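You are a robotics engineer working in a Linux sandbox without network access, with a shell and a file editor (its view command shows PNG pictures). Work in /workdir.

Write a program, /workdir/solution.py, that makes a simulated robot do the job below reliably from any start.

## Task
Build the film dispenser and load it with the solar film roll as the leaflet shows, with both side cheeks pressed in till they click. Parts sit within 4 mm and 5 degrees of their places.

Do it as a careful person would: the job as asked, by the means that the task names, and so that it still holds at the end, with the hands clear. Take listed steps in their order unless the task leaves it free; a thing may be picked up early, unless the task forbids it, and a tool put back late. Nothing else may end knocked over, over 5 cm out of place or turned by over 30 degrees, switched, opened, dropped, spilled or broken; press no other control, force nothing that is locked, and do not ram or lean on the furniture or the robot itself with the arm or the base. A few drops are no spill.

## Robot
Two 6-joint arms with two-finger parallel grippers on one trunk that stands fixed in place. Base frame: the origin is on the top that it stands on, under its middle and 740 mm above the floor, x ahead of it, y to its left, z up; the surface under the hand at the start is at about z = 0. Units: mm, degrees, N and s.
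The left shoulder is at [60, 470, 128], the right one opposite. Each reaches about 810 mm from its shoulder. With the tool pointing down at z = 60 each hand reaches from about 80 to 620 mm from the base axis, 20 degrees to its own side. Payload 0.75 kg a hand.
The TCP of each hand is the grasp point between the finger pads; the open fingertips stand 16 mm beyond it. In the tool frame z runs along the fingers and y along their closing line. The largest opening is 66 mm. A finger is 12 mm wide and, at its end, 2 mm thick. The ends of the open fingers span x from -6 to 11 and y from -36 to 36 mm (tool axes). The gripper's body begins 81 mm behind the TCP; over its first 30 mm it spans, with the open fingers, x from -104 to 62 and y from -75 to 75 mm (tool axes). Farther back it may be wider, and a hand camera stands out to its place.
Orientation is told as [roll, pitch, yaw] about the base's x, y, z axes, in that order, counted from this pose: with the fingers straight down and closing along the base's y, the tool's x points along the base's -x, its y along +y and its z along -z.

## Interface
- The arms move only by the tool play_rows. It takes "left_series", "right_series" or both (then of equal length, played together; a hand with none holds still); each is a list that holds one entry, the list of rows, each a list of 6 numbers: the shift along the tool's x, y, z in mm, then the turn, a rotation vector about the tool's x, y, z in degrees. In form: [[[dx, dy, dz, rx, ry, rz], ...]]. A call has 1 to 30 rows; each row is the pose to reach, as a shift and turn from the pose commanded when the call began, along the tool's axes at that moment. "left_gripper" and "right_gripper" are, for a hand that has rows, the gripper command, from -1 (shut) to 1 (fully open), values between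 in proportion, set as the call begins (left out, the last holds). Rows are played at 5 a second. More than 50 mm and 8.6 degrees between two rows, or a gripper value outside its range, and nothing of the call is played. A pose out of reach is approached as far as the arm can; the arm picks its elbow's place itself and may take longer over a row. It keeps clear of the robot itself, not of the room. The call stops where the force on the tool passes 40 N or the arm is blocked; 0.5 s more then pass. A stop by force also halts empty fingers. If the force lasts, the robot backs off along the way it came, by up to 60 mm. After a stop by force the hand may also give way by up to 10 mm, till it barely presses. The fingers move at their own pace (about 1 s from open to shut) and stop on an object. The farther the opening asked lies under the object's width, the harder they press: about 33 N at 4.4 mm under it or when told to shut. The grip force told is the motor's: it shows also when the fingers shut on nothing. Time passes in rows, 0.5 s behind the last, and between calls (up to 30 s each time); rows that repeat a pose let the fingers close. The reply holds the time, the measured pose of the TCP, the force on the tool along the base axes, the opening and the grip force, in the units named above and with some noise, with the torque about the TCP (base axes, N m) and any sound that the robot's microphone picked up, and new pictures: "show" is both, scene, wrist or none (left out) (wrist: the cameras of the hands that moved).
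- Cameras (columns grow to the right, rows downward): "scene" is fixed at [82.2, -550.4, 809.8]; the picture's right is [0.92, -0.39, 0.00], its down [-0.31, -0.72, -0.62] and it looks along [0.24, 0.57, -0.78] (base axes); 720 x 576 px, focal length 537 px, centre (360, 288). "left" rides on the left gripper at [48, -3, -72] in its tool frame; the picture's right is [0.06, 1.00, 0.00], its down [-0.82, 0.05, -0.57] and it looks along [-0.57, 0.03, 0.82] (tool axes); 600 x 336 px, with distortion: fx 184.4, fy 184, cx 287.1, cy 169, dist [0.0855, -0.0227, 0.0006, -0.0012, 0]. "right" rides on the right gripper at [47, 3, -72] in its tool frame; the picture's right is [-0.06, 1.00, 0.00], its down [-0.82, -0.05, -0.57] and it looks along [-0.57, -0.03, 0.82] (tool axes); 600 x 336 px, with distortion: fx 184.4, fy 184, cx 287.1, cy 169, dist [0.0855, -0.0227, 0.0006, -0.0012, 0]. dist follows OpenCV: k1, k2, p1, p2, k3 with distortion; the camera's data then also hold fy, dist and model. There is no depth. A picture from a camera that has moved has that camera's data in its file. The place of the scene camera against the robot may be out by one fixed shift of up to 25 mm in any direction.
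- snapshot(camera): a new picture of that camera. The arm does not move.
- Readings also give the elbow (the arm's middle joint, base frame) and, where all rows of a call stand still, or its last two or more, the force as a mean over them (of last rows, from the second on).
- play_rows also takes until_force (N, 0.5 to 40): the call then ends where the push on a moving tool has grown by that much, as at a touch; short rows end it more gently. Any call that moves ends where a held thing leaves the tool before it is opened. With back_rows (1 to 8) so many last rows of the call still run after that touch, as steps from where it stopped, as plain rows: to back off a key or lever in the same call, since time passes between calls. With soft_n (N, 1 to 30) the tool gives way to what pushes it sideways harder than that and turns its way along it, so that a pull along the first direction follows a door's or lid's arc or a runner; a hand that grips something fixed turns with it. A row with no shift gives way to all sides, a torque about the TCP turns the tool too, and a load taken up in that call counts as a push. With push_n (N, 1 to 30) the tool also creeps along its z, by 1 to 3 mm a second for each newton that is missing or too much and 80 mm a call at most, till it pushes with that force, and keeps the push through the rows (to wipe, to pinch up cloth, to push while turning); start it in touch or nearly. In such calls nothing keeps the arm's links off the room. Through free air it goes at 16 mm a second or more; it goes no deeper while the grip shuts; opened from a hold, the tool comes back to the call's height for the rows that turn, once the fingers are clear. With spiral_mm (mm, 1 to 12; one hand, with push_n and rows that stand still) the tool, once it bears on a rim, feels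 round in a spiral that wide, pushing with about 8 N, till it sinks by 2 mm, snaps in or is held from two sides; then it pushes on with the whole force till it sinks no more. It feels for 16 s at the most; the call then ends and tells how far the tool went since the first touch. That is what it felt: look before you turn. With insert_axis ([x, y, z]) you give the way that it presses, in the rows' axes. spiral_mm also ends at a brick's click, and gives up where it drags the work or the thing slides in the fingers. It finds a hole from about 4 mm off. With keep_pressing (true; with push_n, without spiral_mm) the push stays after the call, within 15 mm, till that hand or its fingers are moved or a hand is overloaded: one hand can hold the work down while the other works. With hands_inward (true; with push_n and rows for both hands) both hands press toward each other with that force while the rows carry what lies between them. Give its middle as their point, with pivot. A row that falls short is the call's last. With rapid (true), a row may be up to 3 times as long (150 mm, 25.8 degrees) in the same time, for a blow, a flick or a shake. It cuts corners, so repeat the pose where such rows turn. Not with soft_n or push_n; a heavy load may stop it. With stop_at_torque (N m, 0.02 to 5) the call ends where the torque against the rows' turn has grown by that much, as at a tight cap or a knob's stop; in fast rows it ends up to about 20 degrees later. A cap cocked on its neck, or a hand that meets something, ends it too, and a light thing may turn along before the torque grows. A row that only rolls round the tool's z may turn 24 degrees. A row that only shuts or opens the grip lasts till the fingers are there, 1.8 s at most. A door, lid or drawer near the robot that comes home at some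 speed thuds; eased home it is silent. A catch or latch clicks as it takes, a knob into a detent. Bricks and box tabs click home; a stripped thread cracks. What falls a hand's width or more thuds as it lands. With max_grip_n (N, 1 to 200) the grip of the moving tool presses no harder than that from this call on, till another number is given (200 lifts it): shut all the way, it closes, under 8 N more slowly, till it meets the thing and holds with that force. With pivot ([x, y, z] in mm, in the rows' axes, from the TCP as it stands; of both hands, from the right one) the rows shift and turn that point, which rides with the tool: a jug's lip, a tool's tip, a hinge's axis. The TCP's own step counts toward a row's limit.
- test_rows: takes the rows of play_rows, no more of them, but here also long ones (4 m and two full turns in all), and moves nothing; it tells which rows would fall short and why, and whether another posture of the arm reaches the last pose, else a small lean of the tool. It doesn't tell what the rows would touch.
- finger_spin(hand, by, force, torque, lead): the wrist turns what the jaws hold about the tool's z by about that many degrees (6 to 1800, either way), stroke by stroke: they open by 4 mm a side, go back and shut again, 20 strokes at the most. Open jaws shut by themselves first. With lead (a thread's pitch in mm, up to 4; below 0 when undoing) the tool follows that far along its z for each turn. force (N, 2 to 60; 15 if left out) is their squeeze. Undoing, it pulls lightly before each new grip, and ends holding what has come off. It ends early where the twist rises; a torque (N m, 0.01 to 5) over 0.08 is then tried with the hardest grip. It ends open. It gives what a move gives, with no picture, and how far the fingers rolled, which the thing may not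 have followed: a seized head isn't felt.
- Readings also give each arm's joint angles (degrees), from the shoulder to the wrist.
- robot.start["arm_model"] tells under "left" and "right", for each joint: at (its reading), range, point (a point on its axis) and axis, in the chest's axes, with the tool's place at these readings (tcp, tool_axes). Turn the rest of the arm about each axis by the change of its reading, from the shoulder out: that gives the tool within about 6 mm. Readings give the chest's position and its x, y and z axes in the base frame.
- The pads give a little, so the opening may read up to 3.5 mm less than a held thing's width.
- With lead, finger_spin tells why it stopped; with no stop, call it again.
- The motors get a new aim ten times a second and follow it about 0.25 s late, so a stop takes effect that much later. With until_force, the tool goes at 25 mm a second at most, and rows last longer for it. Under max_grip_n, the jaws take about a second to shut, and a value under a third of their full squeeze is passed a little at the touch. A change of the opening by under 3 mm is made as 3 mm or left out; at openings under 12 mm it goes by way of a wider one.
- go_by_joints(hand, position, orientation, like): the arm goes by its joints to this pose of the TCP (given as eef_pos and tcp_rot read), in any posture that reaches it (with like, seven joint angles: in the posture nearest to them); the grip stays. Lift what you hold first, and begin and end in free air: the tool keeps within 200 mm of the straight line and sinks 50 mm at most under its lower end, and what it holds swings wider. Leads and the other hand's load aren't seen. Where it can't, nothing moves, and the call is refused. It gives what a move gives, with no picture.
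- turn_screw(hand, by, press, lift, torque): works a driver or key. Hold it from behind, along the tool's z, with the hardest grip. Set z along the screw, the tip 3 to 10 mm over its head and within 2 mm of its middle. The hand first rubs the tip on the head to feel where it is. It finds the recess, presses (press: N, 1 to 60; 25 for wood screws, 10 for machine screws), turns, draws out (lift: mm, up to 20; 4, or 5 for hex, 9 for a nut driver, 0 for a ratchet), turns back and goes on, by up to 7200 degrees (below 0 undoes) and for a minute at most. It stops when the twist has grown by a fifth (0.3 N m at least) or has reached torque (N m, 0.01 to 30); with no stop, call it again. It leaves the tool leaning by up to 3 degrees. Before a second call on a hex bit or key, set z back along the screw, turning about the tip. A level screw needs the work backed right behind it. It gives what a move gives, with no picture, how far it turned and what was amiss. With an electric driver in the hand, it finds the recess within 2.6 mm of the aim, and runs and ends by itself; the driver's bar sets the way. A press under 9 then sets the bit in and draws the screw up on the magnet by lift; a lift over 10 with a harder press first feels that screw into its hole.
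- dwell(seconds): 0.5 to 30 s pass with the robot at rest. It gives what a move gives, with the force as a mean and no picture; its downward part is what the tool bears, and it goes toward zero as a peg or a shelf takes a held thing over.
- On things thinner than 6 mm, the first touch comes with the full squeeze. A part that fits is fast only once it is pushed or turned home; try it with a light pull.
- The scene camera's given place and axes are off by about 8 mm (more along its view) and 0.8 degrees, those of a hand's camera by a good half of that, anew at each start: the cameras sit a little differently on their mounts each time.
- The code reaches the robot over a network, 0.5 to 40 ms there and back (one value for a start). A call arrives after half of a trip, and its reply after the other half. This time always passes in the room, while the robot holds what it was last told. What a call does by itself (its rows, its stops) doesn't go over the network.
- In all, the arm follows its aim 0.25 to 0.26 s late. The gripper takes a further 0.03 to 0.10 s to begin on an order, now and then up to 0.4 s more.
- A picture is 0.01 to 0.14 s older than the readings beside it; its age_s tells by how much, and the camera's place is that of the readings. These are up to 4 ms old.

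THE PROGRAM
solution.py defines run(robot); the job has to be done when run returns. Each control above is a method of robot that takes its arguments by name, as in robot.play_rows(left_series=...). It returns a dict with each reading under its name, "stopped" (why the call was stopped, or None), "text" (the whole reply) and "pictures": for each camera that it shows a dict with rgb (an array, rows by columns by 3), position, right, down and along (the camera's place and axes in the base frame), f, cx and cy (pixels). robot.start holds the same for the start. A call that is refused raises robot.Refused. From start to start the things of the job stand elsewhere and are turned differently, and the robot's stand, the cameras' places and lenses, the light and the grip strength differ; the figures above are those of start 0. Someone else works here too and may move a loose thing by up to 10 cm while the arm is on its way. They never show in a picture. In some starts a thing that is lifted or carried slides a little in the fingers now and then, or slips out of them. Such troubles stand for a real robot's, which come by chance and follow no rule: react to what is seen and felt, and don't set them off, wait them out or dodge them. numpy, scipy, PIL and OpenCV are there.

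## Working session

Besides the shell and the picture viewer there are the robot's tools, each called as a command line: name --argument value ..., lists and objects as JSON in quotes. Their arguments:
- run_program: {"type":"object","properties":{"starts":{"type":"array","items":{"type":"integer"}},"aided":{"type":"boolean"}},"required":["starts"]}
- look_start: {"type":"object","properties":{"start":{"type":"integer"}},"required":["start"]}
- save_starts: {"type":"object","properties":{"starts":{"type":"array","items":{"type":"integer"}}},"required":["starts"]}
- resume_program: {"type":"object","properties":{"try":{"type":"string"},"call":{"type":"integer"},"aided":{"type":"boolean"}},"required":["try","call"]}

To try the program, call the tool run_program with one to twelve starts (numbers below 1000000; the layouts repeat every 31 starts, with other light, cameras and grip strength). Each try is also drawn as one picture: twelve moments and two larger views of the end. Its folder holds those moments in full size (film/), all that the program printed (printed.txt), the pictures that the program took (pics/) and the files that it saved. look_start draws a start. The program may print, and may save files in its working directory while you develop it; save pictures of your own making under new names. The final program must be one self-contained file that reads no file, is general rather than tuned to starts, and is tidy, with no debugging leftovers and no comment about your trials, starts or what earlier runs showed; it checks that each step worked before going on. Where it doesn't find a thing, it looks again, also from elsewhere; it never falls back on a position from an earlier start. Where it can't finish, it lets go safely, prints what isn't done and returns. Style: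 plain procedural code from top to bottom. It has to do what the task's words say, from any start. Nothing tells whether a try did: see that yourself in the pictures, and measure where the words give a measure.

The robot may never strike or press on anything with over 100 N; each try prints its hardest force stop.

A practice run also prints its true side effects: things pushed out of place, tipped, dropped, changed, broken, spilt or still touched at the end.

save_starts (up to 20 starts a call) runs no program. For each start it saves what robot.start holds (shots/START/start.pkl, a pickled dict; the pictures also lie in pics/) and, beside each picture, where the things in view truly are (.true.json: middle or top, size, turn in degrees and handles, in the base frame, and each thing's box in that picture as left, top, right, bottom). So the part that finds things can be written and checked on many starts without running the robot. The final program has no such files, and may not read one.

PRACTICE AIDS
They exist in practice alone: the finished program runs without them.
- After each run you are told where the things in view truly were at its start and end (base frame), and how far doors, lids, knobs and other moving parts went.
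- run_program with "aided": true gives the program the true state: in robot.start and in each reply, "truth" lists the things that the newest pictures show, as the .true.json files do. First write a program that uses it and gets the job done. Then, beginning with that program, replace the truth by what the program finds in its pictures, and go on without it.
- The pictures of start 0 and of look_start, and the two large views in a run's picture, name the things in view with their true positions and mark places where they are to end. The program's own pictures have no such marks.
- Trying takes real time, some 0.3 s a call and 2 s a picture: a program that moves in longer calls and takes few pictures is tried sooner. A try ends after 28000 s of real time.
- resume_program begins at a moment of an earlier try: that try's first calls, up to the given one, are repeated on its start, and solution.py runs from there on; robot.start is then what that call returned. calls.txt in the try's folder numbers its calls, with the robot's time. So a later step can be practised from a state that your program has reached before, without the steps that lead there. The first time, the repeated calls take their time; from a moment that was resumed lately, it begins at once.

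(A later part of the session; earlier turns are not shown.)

```bash
cd /workdir && wc -l src/*.py
```

```text
   64 src/1_geometry.py
  135 src/2_shapes.py
   93 src/3_arm.py
  316 src/4_vision.py
  225 src/5_motion.py
  212 src/6_survey.py
  223 src/7_job.py
   66 src/9_run.py
   45 src/dev.py
 1379 total
```

```bash
cd /workdir && cat src/1_geometry.py src/2_shapes.py src/3_arm.py
```

```text
"""Builds the film dispenser and loads it with the solar film roll.

The hand cameras find the parts and, by looking at the base, measure the errors of the arms. One hand
then fetches a part while the other one watches it being lined up with its seat. Poses are 4 x 4
matrices; lengths are in mm, angles in degrees, forces in N.
"""
from contextlib import suppress
from functools import cache
from itertools import product
from types import SimpleNamespace as Record

import cv2
import numpy as np
from numpy.linalg import inv, norm
from scipy.optimize import least_squares
from scipy.spatial import ConvexHull
from scipy.spatial.transform import Rotation


class Trouble(Exception):
    """A step did not go as planned."""


# ---------------------------------------------------------------- poses

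X, Y, Z = range(3)


def shift(x, y, z):
    pose = np.zeros(np.broadcast(x, y, z).shape + (4, 4)) + np.eye(4)
    pose[..., X, 3], pose[..., Y, 3], pose[..., Z, 3] = x, y, z
    return pose


def turn(axis, angle):
    pose = np.zeros(np.shape(angle) + (4, 4)) + np.eye(4)
    i, j = (axis + 1) % 3, (axis + 2) % 3
    pose[..., i, i] = pose[..., j, j] = np.cos(np.radians(angle))
    pose[..., j, i] = np.sin(np.radians(angle))
    pose[..., i, j] = -pose[..., j, i]
    return pose


def step(change):
    """The pose for a shift and a rotation vector."""
    change = np.array(change, float)
    pose = shift(*change.T[:3])
    pose[..., :3, :3] = Rotation.from_rotvec(change[..., 3:], degrees=True).as_matrix()
    return pose


def unstep(pose):
    rotation = Rotation.from_matrix(pose[..., :3, :3]).as_rotvec(degrees=True)
    return np.concatenate([pose[..., :3, 3], rotation], -1)


def apply(pose, points):
    return points @ pose[..., :3, :3].swapaxes(-1, -2) + pose[..., None, :3, 3]


def unit(vectors):
    return vectors / (norm(vectors, axis=-1, keepdims=True) + 1e-12)


# ---------------------------------------------------------------- shapes of the things

GREY, RIM, YELLOW, BLUE, TEAL, WHITE, BLACK, TABLE, OTHER = range(9)


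def solid(points, colour):
    """A convex body: its bounding planes, and its edges as two ends and two face normals."""
    points = np.array(points, float)
    hull = ConvexHull(points)
    faces = np.round(hull.equations, 5) + 0.0
    edges = []
    for i, corners in enumerate(hull.simplices):
        for k, j in enumerate(hull.neighbors[i]):
            skin_side = np.ptp(points[:, Z]) < 0.3 and max(faces[i, Z], faces[j, Z]) < 0.9
            if j > i and faces[i, :3] @ faces[j, :3] < 0.9999 and not skin_side:
                edges.append([*points[np.delete(corners, k)], faces[i, :3], faces[j, :3]])
    return Record(planes=np.unique(faces, axis=0), first=np.array([0]), colour=np.array([colour]),
                  edges=np.array(edges), owner=np.zeros(len(edges), int))


def box(x, y, z, colour):
    return solid(list(product(x, y, z)), colour)


def rod(half_length, radius, colour, sides=24):
    angles = np.arange(sides) * 2 * np.pi / sides
    ring = radius * np.c_[np.cos(angles), np.sin(angles)]
    return solid([(x, y, z) for x in (-half_length, half_length) for y, z in ring], colour)


def join(shapes):
    planes = np.cumsum([0] + [len(shape.planes) for shape in shapes])
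    bodies = np.cumsum([0] + [len(shape.first) for shape in shapes])
    return Record(planes=np.vstack([shape.planes for shape in shapes]),
                  first=np.concatenate([shape.first + n for shape, n in zip(shapes, planes)]),
                  colour=np.concatenate([shape.colour for shape in shapes]),
                  edges=np.vstack([shape.edges for shape in shapes]),
                  owner=np.concatenate([shape.owner + n for shape, n in zip(shapes, bodies)]))


def placed(shape, pose):
    edges = shape.edges @ pose[:3, :3].T
    edges[:, :2] += pose[:3, 3]
    return Record(planes=shape.planes @ inv(pose), first=shape.first, colour=shape.colour, edges=edges,
                  owner=shape.owner)


def cast(shape, eye, rays, margin=0.0):
    """How far each ray runs until it meets the shape (inf: never), and which body it meets."""
    rate = rays.astype('f4') @ shape.planes[:, :3].T.astype('f4')
    height = (shape.planes[:, :3] @ eye + shape.planes[:, 3] - margin).astype('f4')
    crossing = -height / np.where(abs(rate) < 1e-9, 1e-9, rate)
    entry = np.maximum.reduceat(np.where(rate <= -1e-9, crossing, -1e9), shape.first, axis=1)
    leave = np.minimum.reduceat(np.where(rate > -1e-9, crossing, 1e9), shape.first, axis=1)
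    entry = np.where((entry < leave) & (leave > 0), entry, np.inf)
    return entry.min(1), entry.argmin(1)


def distance_to(shape, points):
    """A lower bound of each point's distance from the shape."""
    planes = shape.planes.astype('f4')
    heights = planes[:, :3] @ points.reshape(-1, 3).T.astype('f4') + planes[:, 3:]
    bodies = [body.max(0) for body in np.split(heights, shape.first[1:])]
    return np.min(bodies, axis=0).reshape(points.shape[:-1])


PLATE_BOTTOM, PLATE_TOP, END_WALL_TOP, SIDE_WALL_TOP = 3.0, 8.8, 20.8, 23.2
CHANNEL_X, CHANNEL_Y = 128.3, 2.6
CHEEK_FOOT = 72.0  # below the cheek's origin, which is where the fingers pinch its tower
INNER_NOTCH, OUTER_NOTCH, NOTCH_FLOOR = 22.0, 60.0, 30.0
ROLLER_RADIUS, PIN_RADIUS, FILM_RADIUS = 11.0, 4.0, 27.0


def base_shape():
    """x runs from channel to channel, and the FILM OUT stripe lies towards -y."""
    channel = []
    for side in (-1, 1):
        section = [(5.5, PLATE_TOP), (5.5, END_WALL_TOP), (7.1, SIDE_WALL_TOP - 0.1),
                   (11.6, SIDE_WALL_TOP - 0.1), (11.6, PLATE_TOP)]
        end = (side * 75.85, side * 81.2)
        channel += [solid([(side * x, y, z) for x, z in section for y in (-76.5, 76.5)], GREY),
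                    box((side * 7.1, side * 11.6), (-76.5, 76.5), (SIDE_WALL_TOP - 0.1, SIDE_WALL_TOP), RIM),
                    box((-11.4, 11.4), end, (PLATE_TOP, END_WALL_TOP - 0.1), GREY),
                    box((-11.4, 11.4), end, (END_WALL_TOP - 0.1, END_WALL_TOP), RIM)]
    return join([box((-150, 150), (-92.5, 92.5), (PLATE_BOTTOM, PLATE_TOP), GREY),
                 box((-110.8, 110.8), (-91.4, -74.4), (PLATE_TOP, PLATE_TOP + 0.2), YELLOW),
                 *[placed(join(channel), shift(x, CHANNEL_Y, 0)) for x in (-CHANNEL_X, CHANNEL_X)]])


def cheek_shape():
    """x runs through the cheek, y along its foot."""
    def tooth(left, right, low, top):
        return [(left, low), (right, low), (right, top - 4.2), (right - 2.6, top), (left + 2.6, top),
                (left, top - 4.2)]

    teeth = [tooth(INNER_NOTCH + 4.5, OUTER_NOTCH - 4.5, 20, 50.2), tooth(OUTER_NOTCH + 4.5, 75, 20, 50.2),
             tooth(4.8, 13.5, 70, 120)]
    halves = [[(75, 0), (75, NOTCH_FLOOR)], [(17.5, 20), (17.5, 43), (13.5, 52.5)], [(13.5, 40), (13.5, 85.4)]]
    profiles = teeth + [[(-y, z) for y, z in profile] for profile in teeth]
    profiles += [half + [(-y, z) for y, z in half] for half in halves]
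    return join([solid([(x, y, z - CHEEK_FOOT) for x in (-5, 5) for y, z in profile], BLUE)
                 for profile in profiles])


def roller_shape(colour):
    return join([rod(120, ROLLER_RADIUS, colour), rod(138, PIN_RADIUS, OTHER, 8)])


@cache
def fingers_shape(width):
    """Both fingers in the tool's frame, from cross sections along them."""
    sections = [(16, (-4, 7), (0, 2.5)), (-37, (-20, 23), (3, 25)), (-55, (-26, 36), (4, 20)),
                (-81, (-30, 38), (4, 20))]
    return join([solid([(x, side * (y + width / 2), z) for z, xs, ys in sections[i:i + 2]
                        for x in xs for y in ys], OTHER) for side in (-1, 1) for i in range(3)])


def row_of_balls(start, end, count):
    """Balls (x, y, z, radius) stand for whatever moves when room is checked."""
    return np.linspace(start, end, count)


BASE = base_shape()
CHEEK = cheek_shape()
CHEEK_IN_STAND = join([CHEEK, box((-11, 11), (-81, 81), (-9 - CHEEK_FOOT, 14 - CHEEK_FOOT), OTHER)])
FILM_ROLL = rod(119, FILM_RADIUS - 0.5, TEAL, 32)
LEAFLET = join([solid([(x, y + back, z) for x in (-210, 210) for y, z in ((-97, 0), (50.5, 265))
                       for back in (0, 3)], WHITE),
                solid([(x, y, z) for x in (-190, 190) for y, z in ((-90, 0), (40, 235), (97, 0))], OTHER)])
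CHEEK_BALLS = np.vstack([row_of_balls((0, -68, z - CHEEK_FOOT, 8), (0, 68, z - CHEEK_FOOT, 8), 9)
                         for z in (8, 42)] + [row_of_balls((0, 0, -10, 14), (0, 0, 36, 14), 3)])
ROLLER_BALLS = row_of_balls((-128, 0, 0, 12), (128, 0, 0, 12), 17)
FILM_BALLS = row_of_balls((-103, 0, 0, 30), (103, 0, 0, 30), 9)


# ---------------------------------------------------------------- model of an arm

SHOULDERS = {'left': (60, 470, 128), 'right': (60, -470, 128)}
UPPER_ARM, FOREARM, HAND = (60, 0, 300), 300, 199.7
LOWEST_JOINTS = np.array([-165, -98, 35, -120, 12, -168])
HIGHEST_JOINTS = np.array([165, 65, 168, 120, 120, 168])
STIFFNESS = np.radians([43e3, 265e3, 227e3, 10.4e3, 37e3, 10.4e3])  # N mm per degree
OPEN = 66.0
UPPER_ARM_BALLS = row_of_balls((0, 0, 60, 42), (20, 0, 300, 50), 6)
FOREARM_BALLS = row_of_balls((0, 0, 0, 48), (250, 0, 0, 42), 7)
HAND_BALLS = np.vstack([row_of_balls((-14, -60, -97, 22), (-14, 60, -97, 22), 6),
                        row_of_balls((12, -60, -97, 22), (12, 60, -97, 22), 6),
                        row_of_balls((-55, 0, -122, 30), (-92, 0, -118, 36), 2),
                        row_of_balls((30, 0, -92, 14), (48, 0, -86, 18), 2),
                        row_of_balls((0, 0, -135, 44), (0, 0, -200, 48), 3)])
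FINGER_BALLS = np.vstack([row_of_balls((side * 4, 1.5, 14, 2), (side * 13, 13, -40, 12), 6)
                          for side in (-1, 1)] + [(-16, 12, -62, 14), (16, 12, -62, 14)])
TRUNK_BALLS = np.vstack([[(0, 0, 20, 64), (0, 0, 70, 52)], row_of_balls((0, 0, 110, 32), (-180, 0, 600, 32), 12),
                         *[[(x, y, 0, 112), (x, y, z - 20, 66)] for x, y, z in SHOULDERS.values()]])


def links(arm, q):
    """The frame behind each joint; the last one is the tool's."""
    q = np.moveaxis(np.asarray(q, float), -1, 0)
    waist = shift(*SHOULDERS[arm.name]) @ turn(Z, q[0])
    upper = waist @ turn(Y, q[1])
    elbow = upper @ shift(*UPPER_ARM) @ turn(Y, q[2] - 90)
    twist = elbow @ shift(FOREARM, 0, 0) @ turn(X, q[3])
    wrist = twist @ turn(Y, q[4])
    return waist, upper, elbow, twist, wrist, wrist @ turn(X, q[5]) @ shift(HAND, 0, 0) @ turn(Y, 90)


def tool_pose(arm, q=None):
    return links(arm, arm.q if q is None else q)[-1]


def joints_for(arm, pose):
    """Joint angles with the elbow up. A pose beyond the reach gives a stretched elbow."""
    x, y, z = np.moveaxis(pose[..., :3, 3] - HAND * pose[..., :3, Z] - SHOULDERS[arm.name], -1, 0)
    radius, upper = np.hypot(x, y), norm(UPPER_ARM)
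    span = np.hypot(radius, z)
    cosine = (upper ** 2 + span ** 2 - FOREARM ** 2) / (2 * upper * span)
    rise = np.arctan2(z, radius) + np.arccos(np.clip(cosine, -1, 1))
    waist = np.degrees(np.arctan2(y, x))
    shoulder = np.degrees(np.arctan2(UPPER_ARM[Z], UPPER_ARM[X]) - rise)
    dip = np.degrees(np.arctan2(upper * np.sin(rise) - z, radius - upper * np.cos(rise)))
    hand = turn(Y, -dip) @ turn(Z, -waist) @ pose @ turn(Y, -90)
    wrist = np.degrees([np.arctan2(hand[..., Y, X], -hand[..., Z, X]), np.arccos(hand[..., X, X].clip(-1, 1)),
                        np.arctan2(hand[..., X, Y], hand[..., X, Z])])
    return np.stack([waist, shoulder, dip - shoulder + 90, *wrist], -1)


def joint_room(q):
    """Degrees left before the nearest joint limit, or before the camera mount meets the forearm."""
    folded = np.interp(abs(q[..., 5]), (100, 140), (120, 98)) - q[..., 4]
    return np.minimum(np.minimum(q - LOWEST_JOINTS, HIGHEST_JOINTS - q).min(-1), folded)


def friction_band(arm, q):
    """Middle and half width of the range by which a resting joint's command may differ from its angle."""
    waist, _, elbow, twist, _, _ = links(arm, q)
    upper_load = (inv(waist) @ twist)[X, 3] / 400
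    fore_load = waist[:3, X] @ elbow[:3, X]
    high = np.array([0.11, 0.22 - 0.34 * upper_load, -0.04 * fore_load, 0.14, 0.18, 0.2])
    low = np.array([-0.11, 0.3 - 1.93 * upper_load, -0.93 * fore_load, -0.14, -0.18, -0.2])
    return (high + low) / 2, np.maximum(0.43 * (high - low), 0.05)


def give_under(arm, q, force):
    """How far beyond its angle each joint must be commanded for the tool to push with this force."""
    frames = links(arm, q)
    tip = frames[-1][:3, 3]
    levers = [np.cross(frame[:3, axis], tip - frame[:3, 3]) for frame, axis in zip(frames, (Z, Y, Y, X, Y, Z))]
    return np.array(levers) @ force / STIFFNESS


def carry_balls(pose, balls):
    centres = apply(pose, balls[:, :3])
    return np.concatenate([centres, np.broadcast_to(balls[:, 3:], centres.shape[:-1] + (1,))], -1)


def hand_balls(width):
    finger = FINGER_BALLS + (0, width / 2, 0, 0)
    return np.vstack([HAND_BALLS, finger, finger * (1, -1, 1, 1)])


def arm_balls(arm):
    """The room that an arm takes up now, and in the postures that it has claimed."""
    _, upper, elbow, _, _, tool = links(arm, [arm.q, *arm.claims])
    return np.concatenate([carry_balls(upper, UPPER_ARM_BALLS), carry_balls(elbow, FOREARM_BALLS),
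                           carry_balls(tool, hand_balls(arm.width))], 1).reshape(-1, 4)
```

```bash
cd /workdir && cat src/4_vision.py src/5_motion.py
```

```text
# ---------------------------------------------------------------- pictures

PICTURE = np.array([600, 336])


def project(lens, points):
    x, y = np.moveaxis(points[..., :2] / np.maximum(points[..., 2:], 1e-3), -1, 0)
    k1, k2, p1, p2, k3 = lens.distortion
    square = np.minimum(x * x + y * y, 3.8)
    gain = 1 + square * (k1 + square * (k2 + square * k3))
    bent = [x * gain + 2 * p1 * x * y + p2 * (square + 2 * x * x),
            y * gain + 2 * p2 * x * y + p1 * (square + 2 * y * y)]
    return np.stack(bent, -1) * lens.focal + lens.centre


def rays_through(lens, pixels):
    rays = np.concatenate([(pixels - lens.centre) / lens.focal, np.ones_like(pixels[..., :1])], -1)
    for _ in range(5):
        rays[..., :2] += 0.9 * (pixels - project(lens, rays)) / lens.focal
    return rays


def in_picture(pixels, border):
    return ((pixels > border) & (pixels < PICTURE - 1 - border)).all(-1)


def sample(image, pixels):
    return cv2.remap(image, pixels.astype('f4'), None, cv2.INTER_LINEAR, borderMode=cv2.BORDER_REPLICATE)


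def log_colours(rgb):
    """Red over green, blue over green, and green itself, as logarithms."""
    red, green, blue = np.moveaxis(np.log(rgb + 8), -1, 0)
    return np.stack([red - green, blue - green, green], -1)


def table_tint(images):
    """The grey-green of the table as one camera renders it."""
    red, blue, level = log_colours(np.array(images)[:, ::2, ::2]).reshape(-1, 3).T
    lit = (level > 4.1) & (level < 5.5)
    counts = np.histogram2d(red[lit], blue[lit], bins=80, range=[(-0.5, 0.3), (-0.45, 0.35)])[0]
    counts = cv2.GaussianBlur(counts, (0, 0), 1.5)
    peaks = (counts == cv2.dilate(counts, np.ones((5, 5)))) & (counts > 0.04 * counts.max())
    tints = np.argwhere(peaks) * 0.01 - (0.495, 0.445)
    odds = np.log(counts[peaks]) - ((tints.sum(1) + 0.16) / 0.05) ** 2 / 2 - (np.ptp(tints, 1) / 0.25) ** 2 / 2
    near = lit & (norm(np.c_[red, blue] - tints[odds.argmax()], axis=1) < 0.035)
    return np.median([red[near], blue[near]], axis=1)


def relative_colours(image, tint):
    """Log colours counted from the table's, which takes out colour cast and exposure."""
    colours = log_colours(image) - (*tint, 0)
    table = (norm(colours[..., :2], axis=-1) < 0.04) & (colours[..., 2] > 4.1)
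    level = np.median(colours[table][:, 2]) if table.sum() > 3000 else 5.1
    return (colours - (0, 0, level)).astype('f4')


def likeness(colours, colour):
    """How well relative colours suit one of the things' colours, from 0 to 1."""
    def over(value, softness):
        return 0.5 + 0.5 * np.tanh(value / softness)

    red, blue, level = np.moveaxis(colours, -1, 0)
    if colour == TABLE:
        return over(0.06 - np.hypot(red, blue), 0.02)
    if colour == YELLOW:
        return over(-blue - 0.1 - 0.8 * np.maximum(red, 0.15), 0.1)
    if colour == BLUE:
        return over(blue - 0.31 + 0.1 * np.clip(-level - 0.4, 0, 1), 0.06)
    if colour == TEAL:
        return over(0.03 - red, 0.05) * over(blue - 0.07, 0.03) * over(0.36 - blue, 0.05)
    if colour == BLACK:
        return over(-level - 0.55, 0.15) * over(0.33 - blue, 0.06) * over(red + 0.15, 0.06)
    neutral = (over(red + blue - 0.11, 0.05) * over(0.33 - blue, 0.06) * over(0.17 - red + blue, 0.06)
               * over(red + 0.06, 0.05))
    if colour == WHITE:  # brighter than the base's grey, or in the shade at least warmer
        return neutral * np.maximum(over(level - 0.2, 0.1), over(red - blue, 0.025) * over(level + 0.65, 0.2))
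    return neutral * over(0.5 - level, 0.1)


def set_camera(view, errors):
    """Places a view's camera, given the arm's six joint errors and the six of the camera's mount."""
    view.in_tool = step(errors[6:]) @ view.mount
    view.camera = tool_pose(view.arm, view.reading + errors[:6]) @ view.in_tool
    return view.camera


def first_met(view, scenery, rays):
    """The depth and colour of what each ray meets first of the fingers, the robot and the scenery."""
    eye, directions = view.camera[:3, 3], rays @ view.camera[:3, :3].T
    centres, radii = view.balls[:, :3] - eye, view.balls[:, 3] + 3
    along = unit(directions) @ centres.T
    hit = (along > 0) & ((centres ** 2).sum(1) - along ** 2 < radii ** 2)
    fingers = cast(view.fingers, view.in_tool[:3, 3], rays @ view.in_tool[:3, :3].T, view.arm.finger_margin)[0]
    depth = np.minimum(fingers, np.where(hit, along - radii, np.inf).min(1) / norm(rays, axis=1))
    colour = np.where(np.isfinite(depth), BLACK, TABLE)
    for shape in scenery:
        meets, body = cast(shape, eye, directions, 1.5)
        colour, depth = np.where(meets < depth, shape.colour[body], colour), np.minimum(depth, meets)
    return depth, colour


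# ---------------------------------------------------------------- fitting a shape to its edges

VIEW_SPREAD = np.array([1.2, 1.2, 1.2, 0.2, 0.2, 0.2])  # what calibration leaves of a camera's error
BLUR_SPREAD = 0.3  # pixels by which an outline may look too wide or too narrow


def outline(view, shape, pose, scenery, gap=4):
    """Points on the edges of the shape that should show in the view, with outward normals."""
    seen_as = inv(view.camera) @ pose
    eye, rotation = inv(seen_as)[:3, 3], seen_as[:3, :3]
    faces = shape.edges[:, 2:]
    facing = ((eye - shape.edges[:, :1]) * faces).sum(2) > 0
    colours = shape.colour[shape.owner]
    skin = facing.all(1) & ((colours == RIM) | (colours == YELLOW)) & (faces.prod(1).sum(1) < 0.9)
    edges = np.flatnonzero(((facing.sum(1) == 1) | skin) & (colours != OTHER))
    ends = apply(seen_as, shape.edges[edges, :2])
    lengths = norm(ends[:, 1] - ends[:, 0], axis=1) * view.lens.focal[0] / ends[..., Z].mean(1).clip(60)
    counts = np.clip(lengths / gap, 1, 80).astype(int)
    edges = np.repeat(edges, counts)
    spans = shape.edges[edges, 1] - shape.edges[edges, 0]
    ranks = np.arange(len(edges)) - np.repeat(np.cumsum(counts) - counts, counts)
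    points = shape.edges[edges, 0] + spans * ((ranks + 0.5) / np.repeat(counts, counts))[:, None]
    seen = apply(seen_as, points)
    pixels = project(view.lens, seen)
    keep = (seen[:, Z] > 15) & in_picture(pixels, 4)
    edges, spans, points, seen, pixels = edges[keep], spans[keep], points[keep], seen[keep], pixels[keep]
    normals = unit(project(view.lens, apply(seen_as, points + 0.2 * unit(spans))) - pixels)[:, ::-1] * (-1, 1)

    def look_beside(offset):
        depth, body = cast(shape, eye, rays_through(view.lens, pixels + offset * normals) @ rotation)
        return depth, np.where(np.isfinite(depth), body, -1)

    (depth_a, body_a), (depth_b, body_b) = look_beside(-0.25), look_beside(0.25)
    owner, colour, colour_of = shape.owner[edges], colours[edges], np.r_[shape.colour, -1]
    normals[body_b == owner] *= -1
    beside = colour_of[np.where(body_b == owner, body_a, body_b)]
    keep = ((body_a == owner) | (body_b == owner)) & (np.where(body_b == owner, depth_a, depth_b) > seen[:, Z] - 4)
    keep &= (beside != colour) & (colour_of[look_beside(2.5)[1]] != colour)
    keep &= ~((colour == GREY) & (beside >= 0)) & ~((colour == RIM) & (beside == YELLOW))
    keep &= (colour != TEAL) | (norm(eye[1:]) > 110)  # from close by, the film is no more than a mirror
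    for offset in (-2, 2):
        depth, behind = first_met(view, scenery, rays_through(view.lens, pixels + offset * normals))
        keep &= (depth > seen[:, Z]) & (behind != colour)
    moved = project(view.lens, apply(seen_as @ step(0.01 * np.eye(6)), points[keep]))
    slopes = ((moved - pixels[keep]) * normals[keep]).sum(2).T / 0.01
    return Record(points=points[keep], pixels=pixels[keep], normals=normals[keep], colour=colour[keep],
                  beside=beside[keep], behind=behind[keep], slopes=slopes)


def match_edges(view, edge, reach):
    """For each outline point: how far out along its normal the picture's edge lies, and how sure that is."""
    offsets = np.arange(-reach - 2.5, reach + 2.51, 0.5)
    pixels = edge.pixels[:, None] + edge.normals[:, None] * offsets[:, None]
    along = edge.normals[:, None, ::-1] * (-1, 1)
    rgb, colours = (np.mean([sample(image, pixels + k * along) for k in (-1, 0, 1)], 0)
                    for image in (view.image, view.colours))
    inner, outer = slice(1, -9), slice(9, -1)
    sure = np.zeros((len(pixels), len(offsets) - 10))
    for colour in np.unique(edge.colour):
        mine = edge.colour == colour
        like = likeness(colours[mine], colour)
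        sure[mine] = like[:, inner] * (1 - like[:, outer])
        if colour == TEAL:  # the film mirrors its surroundings along its outline
            deeper = [sample(view.colours, pixels[mine, inner] - depth * edge.normals[mine, None]) for depth in (0, 3, 6)]
            inside = np.max([weight * likeness(layer, TEAL) for weight, layer in zip((1, 0.8, 0.6), deeper)], axis=0)
            sure[mine] = inside * (1 - like[:, outer])
        if colour == RIM:
            darker = np.clip((colours[mine, 2:-8, 2] - colours[mine, 8:-2, 2]) / 0.2, 0, 1)
            sure[mine] = np.where(edge.beside[mine, None] >= 0, like[:, inner] * darker, sure[mine])
    for backdrop, mine in ((BLUE, edge.behind == BLUE), (TABLE, edge.colour == TEAL)):
        like = likeness(colours[mine], backdrop)
        sure[mine] = np.maximum(sure[mine], 0.6 * (1 - like[:, inner]) * like[:, outer])
    by_tint = (edge.colour == GREY) | ((edge.colour == RIM) & (edge.beside < 0))
    contrast = np.where(by_tint[:, None, None], (-0.5, 1, -0.5), unit(rgb[:, outer] - rgb[:, inner]))
    change = rgb[:, 2:] - rgb[:, :-2]
    before, here, after = ((change[:, 3 + k:k - 5] * contrast).sum(2) for k in range(3))
    sure *= (here >= before) & (here > after) & (here > np.where(by_tint, 1, 2.5)[:, None])
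    sure *= in_picture(pixels[:, 5:-5], 2)
    strength = np.sqrt(here.clip(0) / (here.clip(0) + 20))
    best = np.arange(len(pixels)), (sure * strength * np.exp(-0.5 * (offsets[5:-5] / reach) ** 2)).argmax(1)
    fraction = (before - after)[best] / np.minimum(before - 2 * here + after, -1e-6)[best]
    return offsets[5:-5][best[1]] + 0.25 * fraction.clip(-1, 1), sure[best]


def adjoint(pose):
    """Turns a small step in the frame of pose's parent into the same motion as a step of pose."""
    return unstep(inv(pose) @ step(0.01 * np.eye(6)) @ pose).T / 0.01


def guess(shape, pose, spread):
    return Record(shape=shape, pose=pose, spread=spread)


def fit(views, guesses, scenery, reaches=(12, 8, 5, 3, 3), trusted=None):
    """Moves guessed shapes onto the edges in the pictures. All cameras but the trusted one may give a little."""
    count, middle = len(guesses), guesses[0].pose
    spreads = [item.spread for item in guesses] + [VIEW_SPREAD * (0.01 if view is trusted else 1) for view in views]
    prior = np.diag(np.r_[np.ravel(spreads), np.full(count * len(views), BLUR_SPREAD)] ** -2.0)
    state = np.zeros(len(prior))
    for reach in reaches:
        steps = step(state[:6 * len(spreads)].reshape(-1, 6))
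        poses = [item.pose @ moved for item, moved in zip(guesses, steps)]
        shapes = [placed(item.shape, pose) for item, pose in zip(guesses, poses)]
        rows = []
        for blur, (v, k) in enumerate(product(range(len(views)), range(count)), 6 * len(spreads)):
            pose = middle @ steps[count + v] @ inv(middle) @ poses[k]
            edge = outline(views[v], guesses[k].shape, pose, scenery + shapes[:k] + shapes[k + 1:])
            slopes = np.zeros((len(edge.pixels), len(state)))
            slopes[:, 6 * k:6 * k + 6] = edge.slopes
            slopes[:, 6 * (count + v):6 * (count + v) + 6] = edge.slopes @ adjoint(inv(middle) @ pose)
            slopes[:, blur] = 1
            offsets, sure = match_edges(views[v], edge, reach) if len(slopes) else np.zeros((2, 0))
            rows.append((slopes, offsets - state[blur] + slopes @ state, sure, np.full(len(sure), k)))
        slopes, misses, sure, owners = map(np.concatenate, zip(*rows))
        for scale in np.maximum(reach / np.array([1, 2, 4, 4]), 0.7):
            weights = (sure > 0.25) * sure / (1 + ((misses - slopes @ state) / scale) ** 2) ** 2
            covariance = inv(slopes.T @ (slopes * weights[:, None]) + prior)
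            state = covariance @ slopes.T @ (weights * misses)
    good = (sure > 0.25) & (abs(misses - slopes @ state) < 1.2)
    found = []
    for k, item in enumerate(guesses):
        own, hits = slice(6 * k, 6 * k + 6), good[owners == k]
        telling = slopes[owners == k][:, own][:, :3] ** 2
        support = np.min(hits @ telling / (telling.sum(0) + 1e-6), where=np.array(item.spread[:3]) > 2.5, initial=1)
        found.append(Record(shape=item.shape, pose=item.pose @ step(state[own]), change=state[own],
                            covariance=covariance[own, own], spread=np.sqrt(np.diag(covariance)[own]),
                            count=hits.sum(), share=hits.sum() / max(len(hits), 1), support=support))
    return found


def borne_out(found):
    """Do the pictures show enough of the fitted edges, also of those that fix what the guess left open?"""
    return found.count >= 22 and found.share > 0.45 and found.support > 0.22


def merit(found):
    return found.count * found.share ** 2 * (0.2 + found.support)


def firm_fit(world, views, guesses, scenery):
    """Like fit, trusting the first view. What is not where it was guessed is tried for nearby."""
    found = fit(views, guesses, scenery, trusted=views[0])
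    if all(map(borne_out, found)):
        return found
    guesses = list(guesses)
    for k, item in enumerate(guesses):
        if not borne_out(found[k]):
            others = scenery + [placed(other.shape, other.pose) for other in guesses if other is not item]
            wide = 3 * np.array(item.spread)
            offsets = world.random.normal(0, wide, (16, 6)) * np.linspace(0, 2, 16)[:, None]
            tries = [fit(views, [guess(item.shape, item.pose @ step(offset), wide)], others, trusted=views[0])[0]
                     for offset in offsets]
            guesses[k] = guess(item.shape, max(tries, key=merit).pose, item.spread)
    return fit(views, guesses, scenery, trusted=views[0])


# ---------------------------------------------------------------- searching the table

CELL = 4.0
TABLE_GRID = np.stack(np.meshgrid(np.arange(-120, 780, CELL), np.arange(-780, 720, CELL)), -1)


def colour_map(views, colour, height):
    """The table from above at one height: +1 where the views show the colour, -1 where not, 0 if unseen."""
    total, weight = 0, 0
    points = np.dstack([TABLE_GRID, np.full(TABLE_GRID.shape[:2], height)])
    for view in views:
        seen = apply(inv(view.camera), points)
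        pixels = project(view.lens, seen)
        shows = (seen[..., Z] > 40) & in_picture(pixels, 2) & (sample(view.depth, pixels / 4) > seen[..., Z])
        sharpness = shows * (view.camera[Z, 3] - height) * 1e5 / norm(seen, axis=-1).clip(200) ** 3
        total += sharpness * (2 * sample(likeness(view.colours, colour), pixels) - 1)
        weight += sharpness
    return (total / (weight + 0.05)).astype('f4')


def pattern_kernel(patches, yaw):
    """Each patch is a weight and the ranges of |x| and y that it covers."""
    size = int(max(np.hypot(x[1], max(np.abs(y))) for _, x, y in patches) / CELL) + 1
    u, v = np.meshgrid(*[np.arange(-size, size + 1) * CELL] * 2)
    x, y = np.tensordot(turn(Z, -yaw)[:2, :2], [u, v], 1)
    covers = [(abs(x) >= xs[0]) & (abs(x) <= xs[1]) & (y >= ys[0]) & (y <= ys[1]) for _, xs, ys in patches]
    return sum(patch[0] * cover / cover.sum() for patch, cover in zip(patches, covers)).astype('f4')


def usable_depth(view, scenery, colour):
    """A coarse picture of how deep the view sees; nought where a known thing accounts for the colour."""
    pixels = np.stack(np.meshgrid(*[np.arange(0.0, size, 4) for size in PICTURE]), -1)
    rays = rays_through(view.lens, pixels).reshape(-1, 3)
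    depth = first_met(view, [], rays)[0]
    for shape in scenery:
        if colour in shape.colour:
            meets, body = cast(shape, view.camera[:3, 3], rays @ view.camera[:3, :3].T, 3)
            depth[np.isfinite(meets) & (shape.colour[body] == colour)] = 0
    return cv2.erode(depth.clip(0, 5000).reshape(pixels.shape[:2]).astype('f4'), np.ones((2, 2)))


def search(views, pattern, scenery, count):
    """The best few places for a pattern of colour patches at given heights."""
    for view in views:
        view.depth = usable_depth(view, scenery, pattern.layers[0][0])
    maps = [colour_map(views, colour, height) for colour, height, _ in pattern.layers]
    yaws = np.arange(0, pattern.period, 4)
    scores = np.array([sum(cv2.filter2D(image, -1, pattern_kernel(patches, yaw), borderType=cv2.BORDER_CONSTANT)
                           for image, (_, _, patches) in zip(maps, pattern.layers)) for yaw in yaws])
    best, places = scores.max(0), []
    while len(places) < count and best.max() > 0.2:
        row, column = np.unravel_index(best.argmax(), best.shape)
        pose = shift(*TABLE_GRID[row, column], 0) @ turn(Z, yaws[scores[:, row, column].argmax()])
        places.append(Record(pose=pose @ pattern.rest, score=best.max()))
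        best[(abs((TABLE_GRID - pose[:2, 3]) @ pose[:2, :2]) < pattern.extent).all(-1)] = 0
    return places


# ---------------------------------------------------------------- moving

TUCKED = np.array([0, -12, 88, 0, 100, 0])  # hand high up and near its own shoulder
LOW_FLOOR, HIGH_FLOOR = 55, 130  # what is not modelled lies below these: racks and stands, or any part
TRAVEL_ROOM = 25


def read(world, reply):
    for arm in world.arms:
        roll, pitch, yaw = reply[arm.name + '_tcp_rot']
        pose = shift(*reply[arm.name + '_eef_pos']) @ turn(Z, yaw) @ turn(Y, pitch) @ turn(X, roll) @ turn(Y, 180)
        arm.reading = joints_for(arm, pose)
        arm.q = arm.reading + arm.errors[:6]
        arm.width = reply[arm.name + '_gripper_width']
        if arm.load:
            arm.load.pose = tool_pose(arm) @ arm.grip


def at_rest(arm):
    """The command under which the joints stay where they are."""
    return arm.reading + friction_band(arm, arm.q)[0]


def play(world, arm, aims, **options):
    """Commands a series of joint angles. Rows count from the last command, which arm.aim keeps."""
    series = []
    for start, end in zip([arm.aim, *aims], aims):
        change = unstep(inv(tool_pose(arm, start)) @ tool_pose(arm, end))
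        series += list(np.linspace(start, end, 2 + int(max(norm(change[:3]) / 45, norm(change[3:]) / 7.5)))[1:])
    for batch in np.array_split(series, 1 + len(series) // 23):
        rows = unstep(inv(tool_pose(arm, arm.aim)) @ tool_pose(arm, batch))
        try:
            reply = world.robot.play_rows(**{arm.name + '_series': [rows.tolist()]}, **options)
        except world.robot.Refused as refusal:
            raise Trouble(f'a move was refused: {refusal}')
        read(world, reply)
        arm.aim = batch[-1]
        world.heard += ''.join(line for line in reply['text'].splitlines() if line.startswith('heard'))
        if reply['stopped']:
            arm.aim = at_rest(arm)
            raise Trouble(f'the {arm.name} hand was stopped: {reply["stopped"]}')
    return reply


def follow(world, arm, path, touching=False):
    """Takes the joints along a path, leading them by as much as gravity and friction hold them back."""
    lead, aims = arm.aim - arm.reading, []
    for before, q in zip([arm.q, *path], path):
        middle, half = friction_band(arm, q)
        lead = np.clip(lead + 8 * (q - before), middle - half, middle + half)
        aims.append(q - arm.errors[:6] + lead)
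    reply = play(world, arm, aims + [aims[-1]] * 2 + [aims[-1] - lead + middle])
    if not touching:
        arm.aim = at_rest(arm)
    return reply


def straight_path(arm, start, end, pace):
    """Joint angles along a straight line of the tool, pace mm apart."""
    change = unstep(inv(start) @ end)
    count = 1 + int(max(norm(change[:3]) / pace, norm(change[3:]) / 4))
    return joints_for(arm, start @ step(np.linspace(0 * change, change, count + 1)[1:]))


def slide(world, arm, pose, pace=15, touching=False):
    path = straight_path(arm, tool_pose(arm), pose, pace)
    if joint_room(path).min() < min(-6, joint_room(arm.q) - 1):
        raise Trouble(f'the {arm.name} hand cannot reach there')
    return follow(world, arm, path, touching)


def settle(world, arm, pose, tolerance=0.6, pace=15):
    """Moves straight to a pose in free air and corrects what the soft joints leave."""
    for _ in range(4):
        slide(world, arm, pose, pace)
        miss = unstep(inv(pose) @ tool_pose(arm))
        if max(norm(miss[:3]), norm(miss[3:]) * 1.5) < tolerance:
            return


def approach(world, arm, pose):
    """Moves straight to a pose in short stretches, and gives up where something is in the way."""
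    start = tool_pose(arm)
    change = unstep(inv(start) @ pose)
    for part in np.linspace(0, 1, 2 + int(norm(change[:3]) / 22))[1:]:
        slide(world, arm, start @ step(part * change), 6, touching=True)
        if norm(unstep(inv(start @ step(part * change)) @ tool_pose(arm))[:3]) > 6:
            raise Trouble(f'something is in the way of the {arm.name} hand')


def set_fingers(world, arm, width):
    play(world, arm, [arm.aim] * 7, **{arm.name + '_gripper': min(width, OPEN) / (OPEN / 2) - 1})


def other_arm(world, arm):
    return world.arms[arm is world.arms[0]]


def scenery(world, *skip):
    """The shapes of all things whose places are known."""
    return [placed(thing.shape, thing.pose) for thing in world.things
            if thing.pose is not None and not any(thing is left_out for left_out in skip)]


def clearance(world, arm, q, skip=None, width=None, floor=0, loaded=True):
    """The smallest gap that the arm and its load leave, for each posture."""
    _, _, elbow, _, _, tool = links(arm, q)
    balls = hand_balls(arm.width if width is None else width)
    if arm.load and loaded:
        balls = np.vstack([balls, carry_balls(arm.grip, arm.load.kind.balls)])
    balls = np.concatenate([carry_balls(elbow, FOREARM_BALLS), carry_balls(tool, balls)], -2)
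    centres = balls[..., :3]
    robot = np.vstack([TRUNK_BALLS, arm_balls(other_arm(world, arm))])
    squares = (centres ** 2).sum(-1)[..., None] + (robot[:, :3] ** 2).sum(1) - 2 * centres @ robot[:, :3].T
    gaps = np.minimum(centres[..., Z] - floor, (np.sqrt(squares) - robot[:, 3]).min(-1) - 10)
    for shape in scenery(world, skip, arm.load):
        gaps = np.minimum(gaps, distance_to(shape, centres))
    return (gaps - balls[..., 3]).min(-1)


def joint_path(arm, corners):
    """Rows through a few postures, evenly paced, with a gentle start and end."""
    fine = np.vstack([np.linspace(a, b, 12) for a, b in zip(corners, corners[1:])])
    moves = unstep(inv(tool_pose(arm, fine[:-1])) @ tool_pose(arm, fine[1:]))
    rows = np.r_[0, np.cumsum(np.maximum(norm(moves[:, :3], axis=1) / 32, norm(moves[:, 3:], axis=1) / 6))]
    pace = np.ones(int(rows[-1]) + 3)
    pace[[0, -1]] = 0.3
    return np.array([np.interp(np.cumsum(pace) / pace.sum() * rows[-1], rows, angles) for angles in fine.T]).T


def route(world, arm, goal):
    """The shortest roomy way to a posture, drawing the hand up and in as far as that needs."""
    ways = []
    for first, second, roll in product((0, 0.15, 0.35, 0.65, 1), (0, 0.15, 0.35, 0.65, 1), range(4)):
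        corners = np.array([arm.q, arm.q, goal, goal])
        corners[1:3, 1:5] += np.array([[first], [second]]) * (TUCKED - corners[1:3])[:, 1:5]
        corners[1:3, 5] = ((arm.q[5], goal[5]), (arm.q[5], arm.q[5]), (goal[5], goal[5]), (0, 0))[roll]
        ways.append(corners)
    ways.sort(key=lambda corners: norm(np.diff(corners, axis=0) * (3, 3, 2, 1, 1, 1), axis=1).sum())
    for room, growth in ((65, 0.3), (40, 0.15), (TRAVEL_ROOM, 0.05), (TRAVEL_ROOM, 0)):
        floor = world.floor + TRAVEL_ROOM - room
        at_start, at_goal = clearance(world, arm, np.array([arm.q, goal]), floor=floor) - 3
        for corners in ways:
            path = joint_path(arm, corners)
            gone = np.cumsum(norm(np.diff(tool_pose(arm, [arm.q, *path])[:, :3, 3], axis=0), axis=1))
            needed = np.minimum(at_start + growth * gone, at_goal + growth * (gone[-1] - gone)).clip(None, room)
            if (joint_room(path).min() > min(0, joint_room(corners[[0, 3]]).min()) - 3
                    and (clearance(world, arm, path, floor=floor) > needed).all()):
                return path
    return None


def travel(world, arm, goal):
    if abs(goal - arm.q).max() < 1.5:
        return
    path = route(world, arm, goal)
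    if path is None:
        raise Trouble(f'the {arm.name} hand has no clear way')
    follow(world, arm, path)


def park(world, arm):
    travel(world, arm, TUCKED)


def look(world, arm):
    """Takes a picture with a hand at rest."""
    return taken_view(world, arm, play(world, arm, [arm.aim], show='wrist')['pictures'][arm.name])


def taken_view(world, arm, picture):
    axes = np.linalg.svd(np.array([picture['right'], picture['down'], picture['along']], float).T)
    told = shift(*picture['position'])
    told[:3, :3] = axes[0] @ axes[2]
    arm.lens = Record(focal=np.array([picture['f'], picture['fy']]), distortion=picture['dist'],
                      centre=np.array([picture['cx'], picture['cy']]))
    arm.mount = inv(tool_pose(arm, arm.reading)) @ told
    view = imagined_view(world, arm, arm.q)
    view.image = cv2.GaussianBlur(picture['rgb'].astype('f4'), (0, 0), 0.7)
    if arm.tint is not None:
        view.colours = relative_colours(view.image, arm.tint)
    return view


def imagined_view(world, arm, q):
    _, upper, _, _, _, _ = links(arm, q)
    balls = np.vstack([TRUNK_BALLS, carry_balls(upper, UPPER_ARM_BALLS), arm_balls(other_arm(world, arm))])
    view = Record(arm=arm, reading=q - arm.errors[:6], lens=arm.lens, mount=arm.mount, balls=balls,
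                  fingers=fingers_shape(round(arm.width)))
    set_camera(view, arm.errors)
    return view


def doubt(view, target, others):
    """The variance, in square mm, that the view would leave of the places of the target's ends."""
    slopes = outline(view, target.shape, target.pose, others, 8).slopes
    slopes = np.c_[slopes, np.ones(len(slopes))] / np.hypot(1, 0.7 * norm(slopes[:, :3], axis=1))[:, None]
    covariance = inv(slopes.T @ slopes + np.diag(np.r_[target.spread, 1] ** -2.0))
    return np.diag(covariance) @ (2, 1, 1, 1, 2, 2, 0)


def look_at(world, arm, targets, others, earlier=(), nearest=210):
    """Takes a picture from where it tells most about the targets, and unlike the earlier views."""
    azimuth, tilt, roll, distance, raised = world.random.uniform(
        (0, 0, 0, nearest, 0), (360, 65, 360, nearest + 170, 26), (9000, 5)).T
    middle = np.mean([target.pose[:3, 3] for target in targets[:2]], axis=0)
    cameras = (shift(*middle) @ turn(Z, azimuth) @ turn(Y, 180 - tilt) @ turn(Z, roll) @ shift(0, 0, -distance)
               @ turn(X, -raised))
    postures = joints_for(arm, cameras @ inv(step(arm.errors[6:]) @ arm.mount))
    postures = postures[joint_room(postures) > 4][:600]
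    postures = postures[clearance(world, arm, postures, floor=world.floor) > TRAVEL_ROOM + 5][:45]
    shapes = [placed(target.shape, target.pose) for target in targets]
    costs = []
    for q in postures:
        view = imagined_view(world, arm, q)
        novelty = min([norm(view.reading - seen.reading) for seen in earlier if seen.arm is arm] + [120])
        left_open = sum(doubt(view, target, others + shapes[k + 1:]) for k, target in enumerate(targets))
        lowness = max(np.degrees(np.arccos(unit(view.camera[:3, 3] - middle)[Z])) - 40, 0)
        costs.append(6 * np.log(left_open) + 0.1 * (lowness - novelty) + 0.01 * norm(q - arm.q))
    for q in postures[np.argsort(costs)[:8]]:
        path = route(world, arm, q)
        if path is not None:
            follow(world, arm, path)
            return look(world, arm)
    raise Trouble(f'the {arm.name} hand found no place to look from')
```

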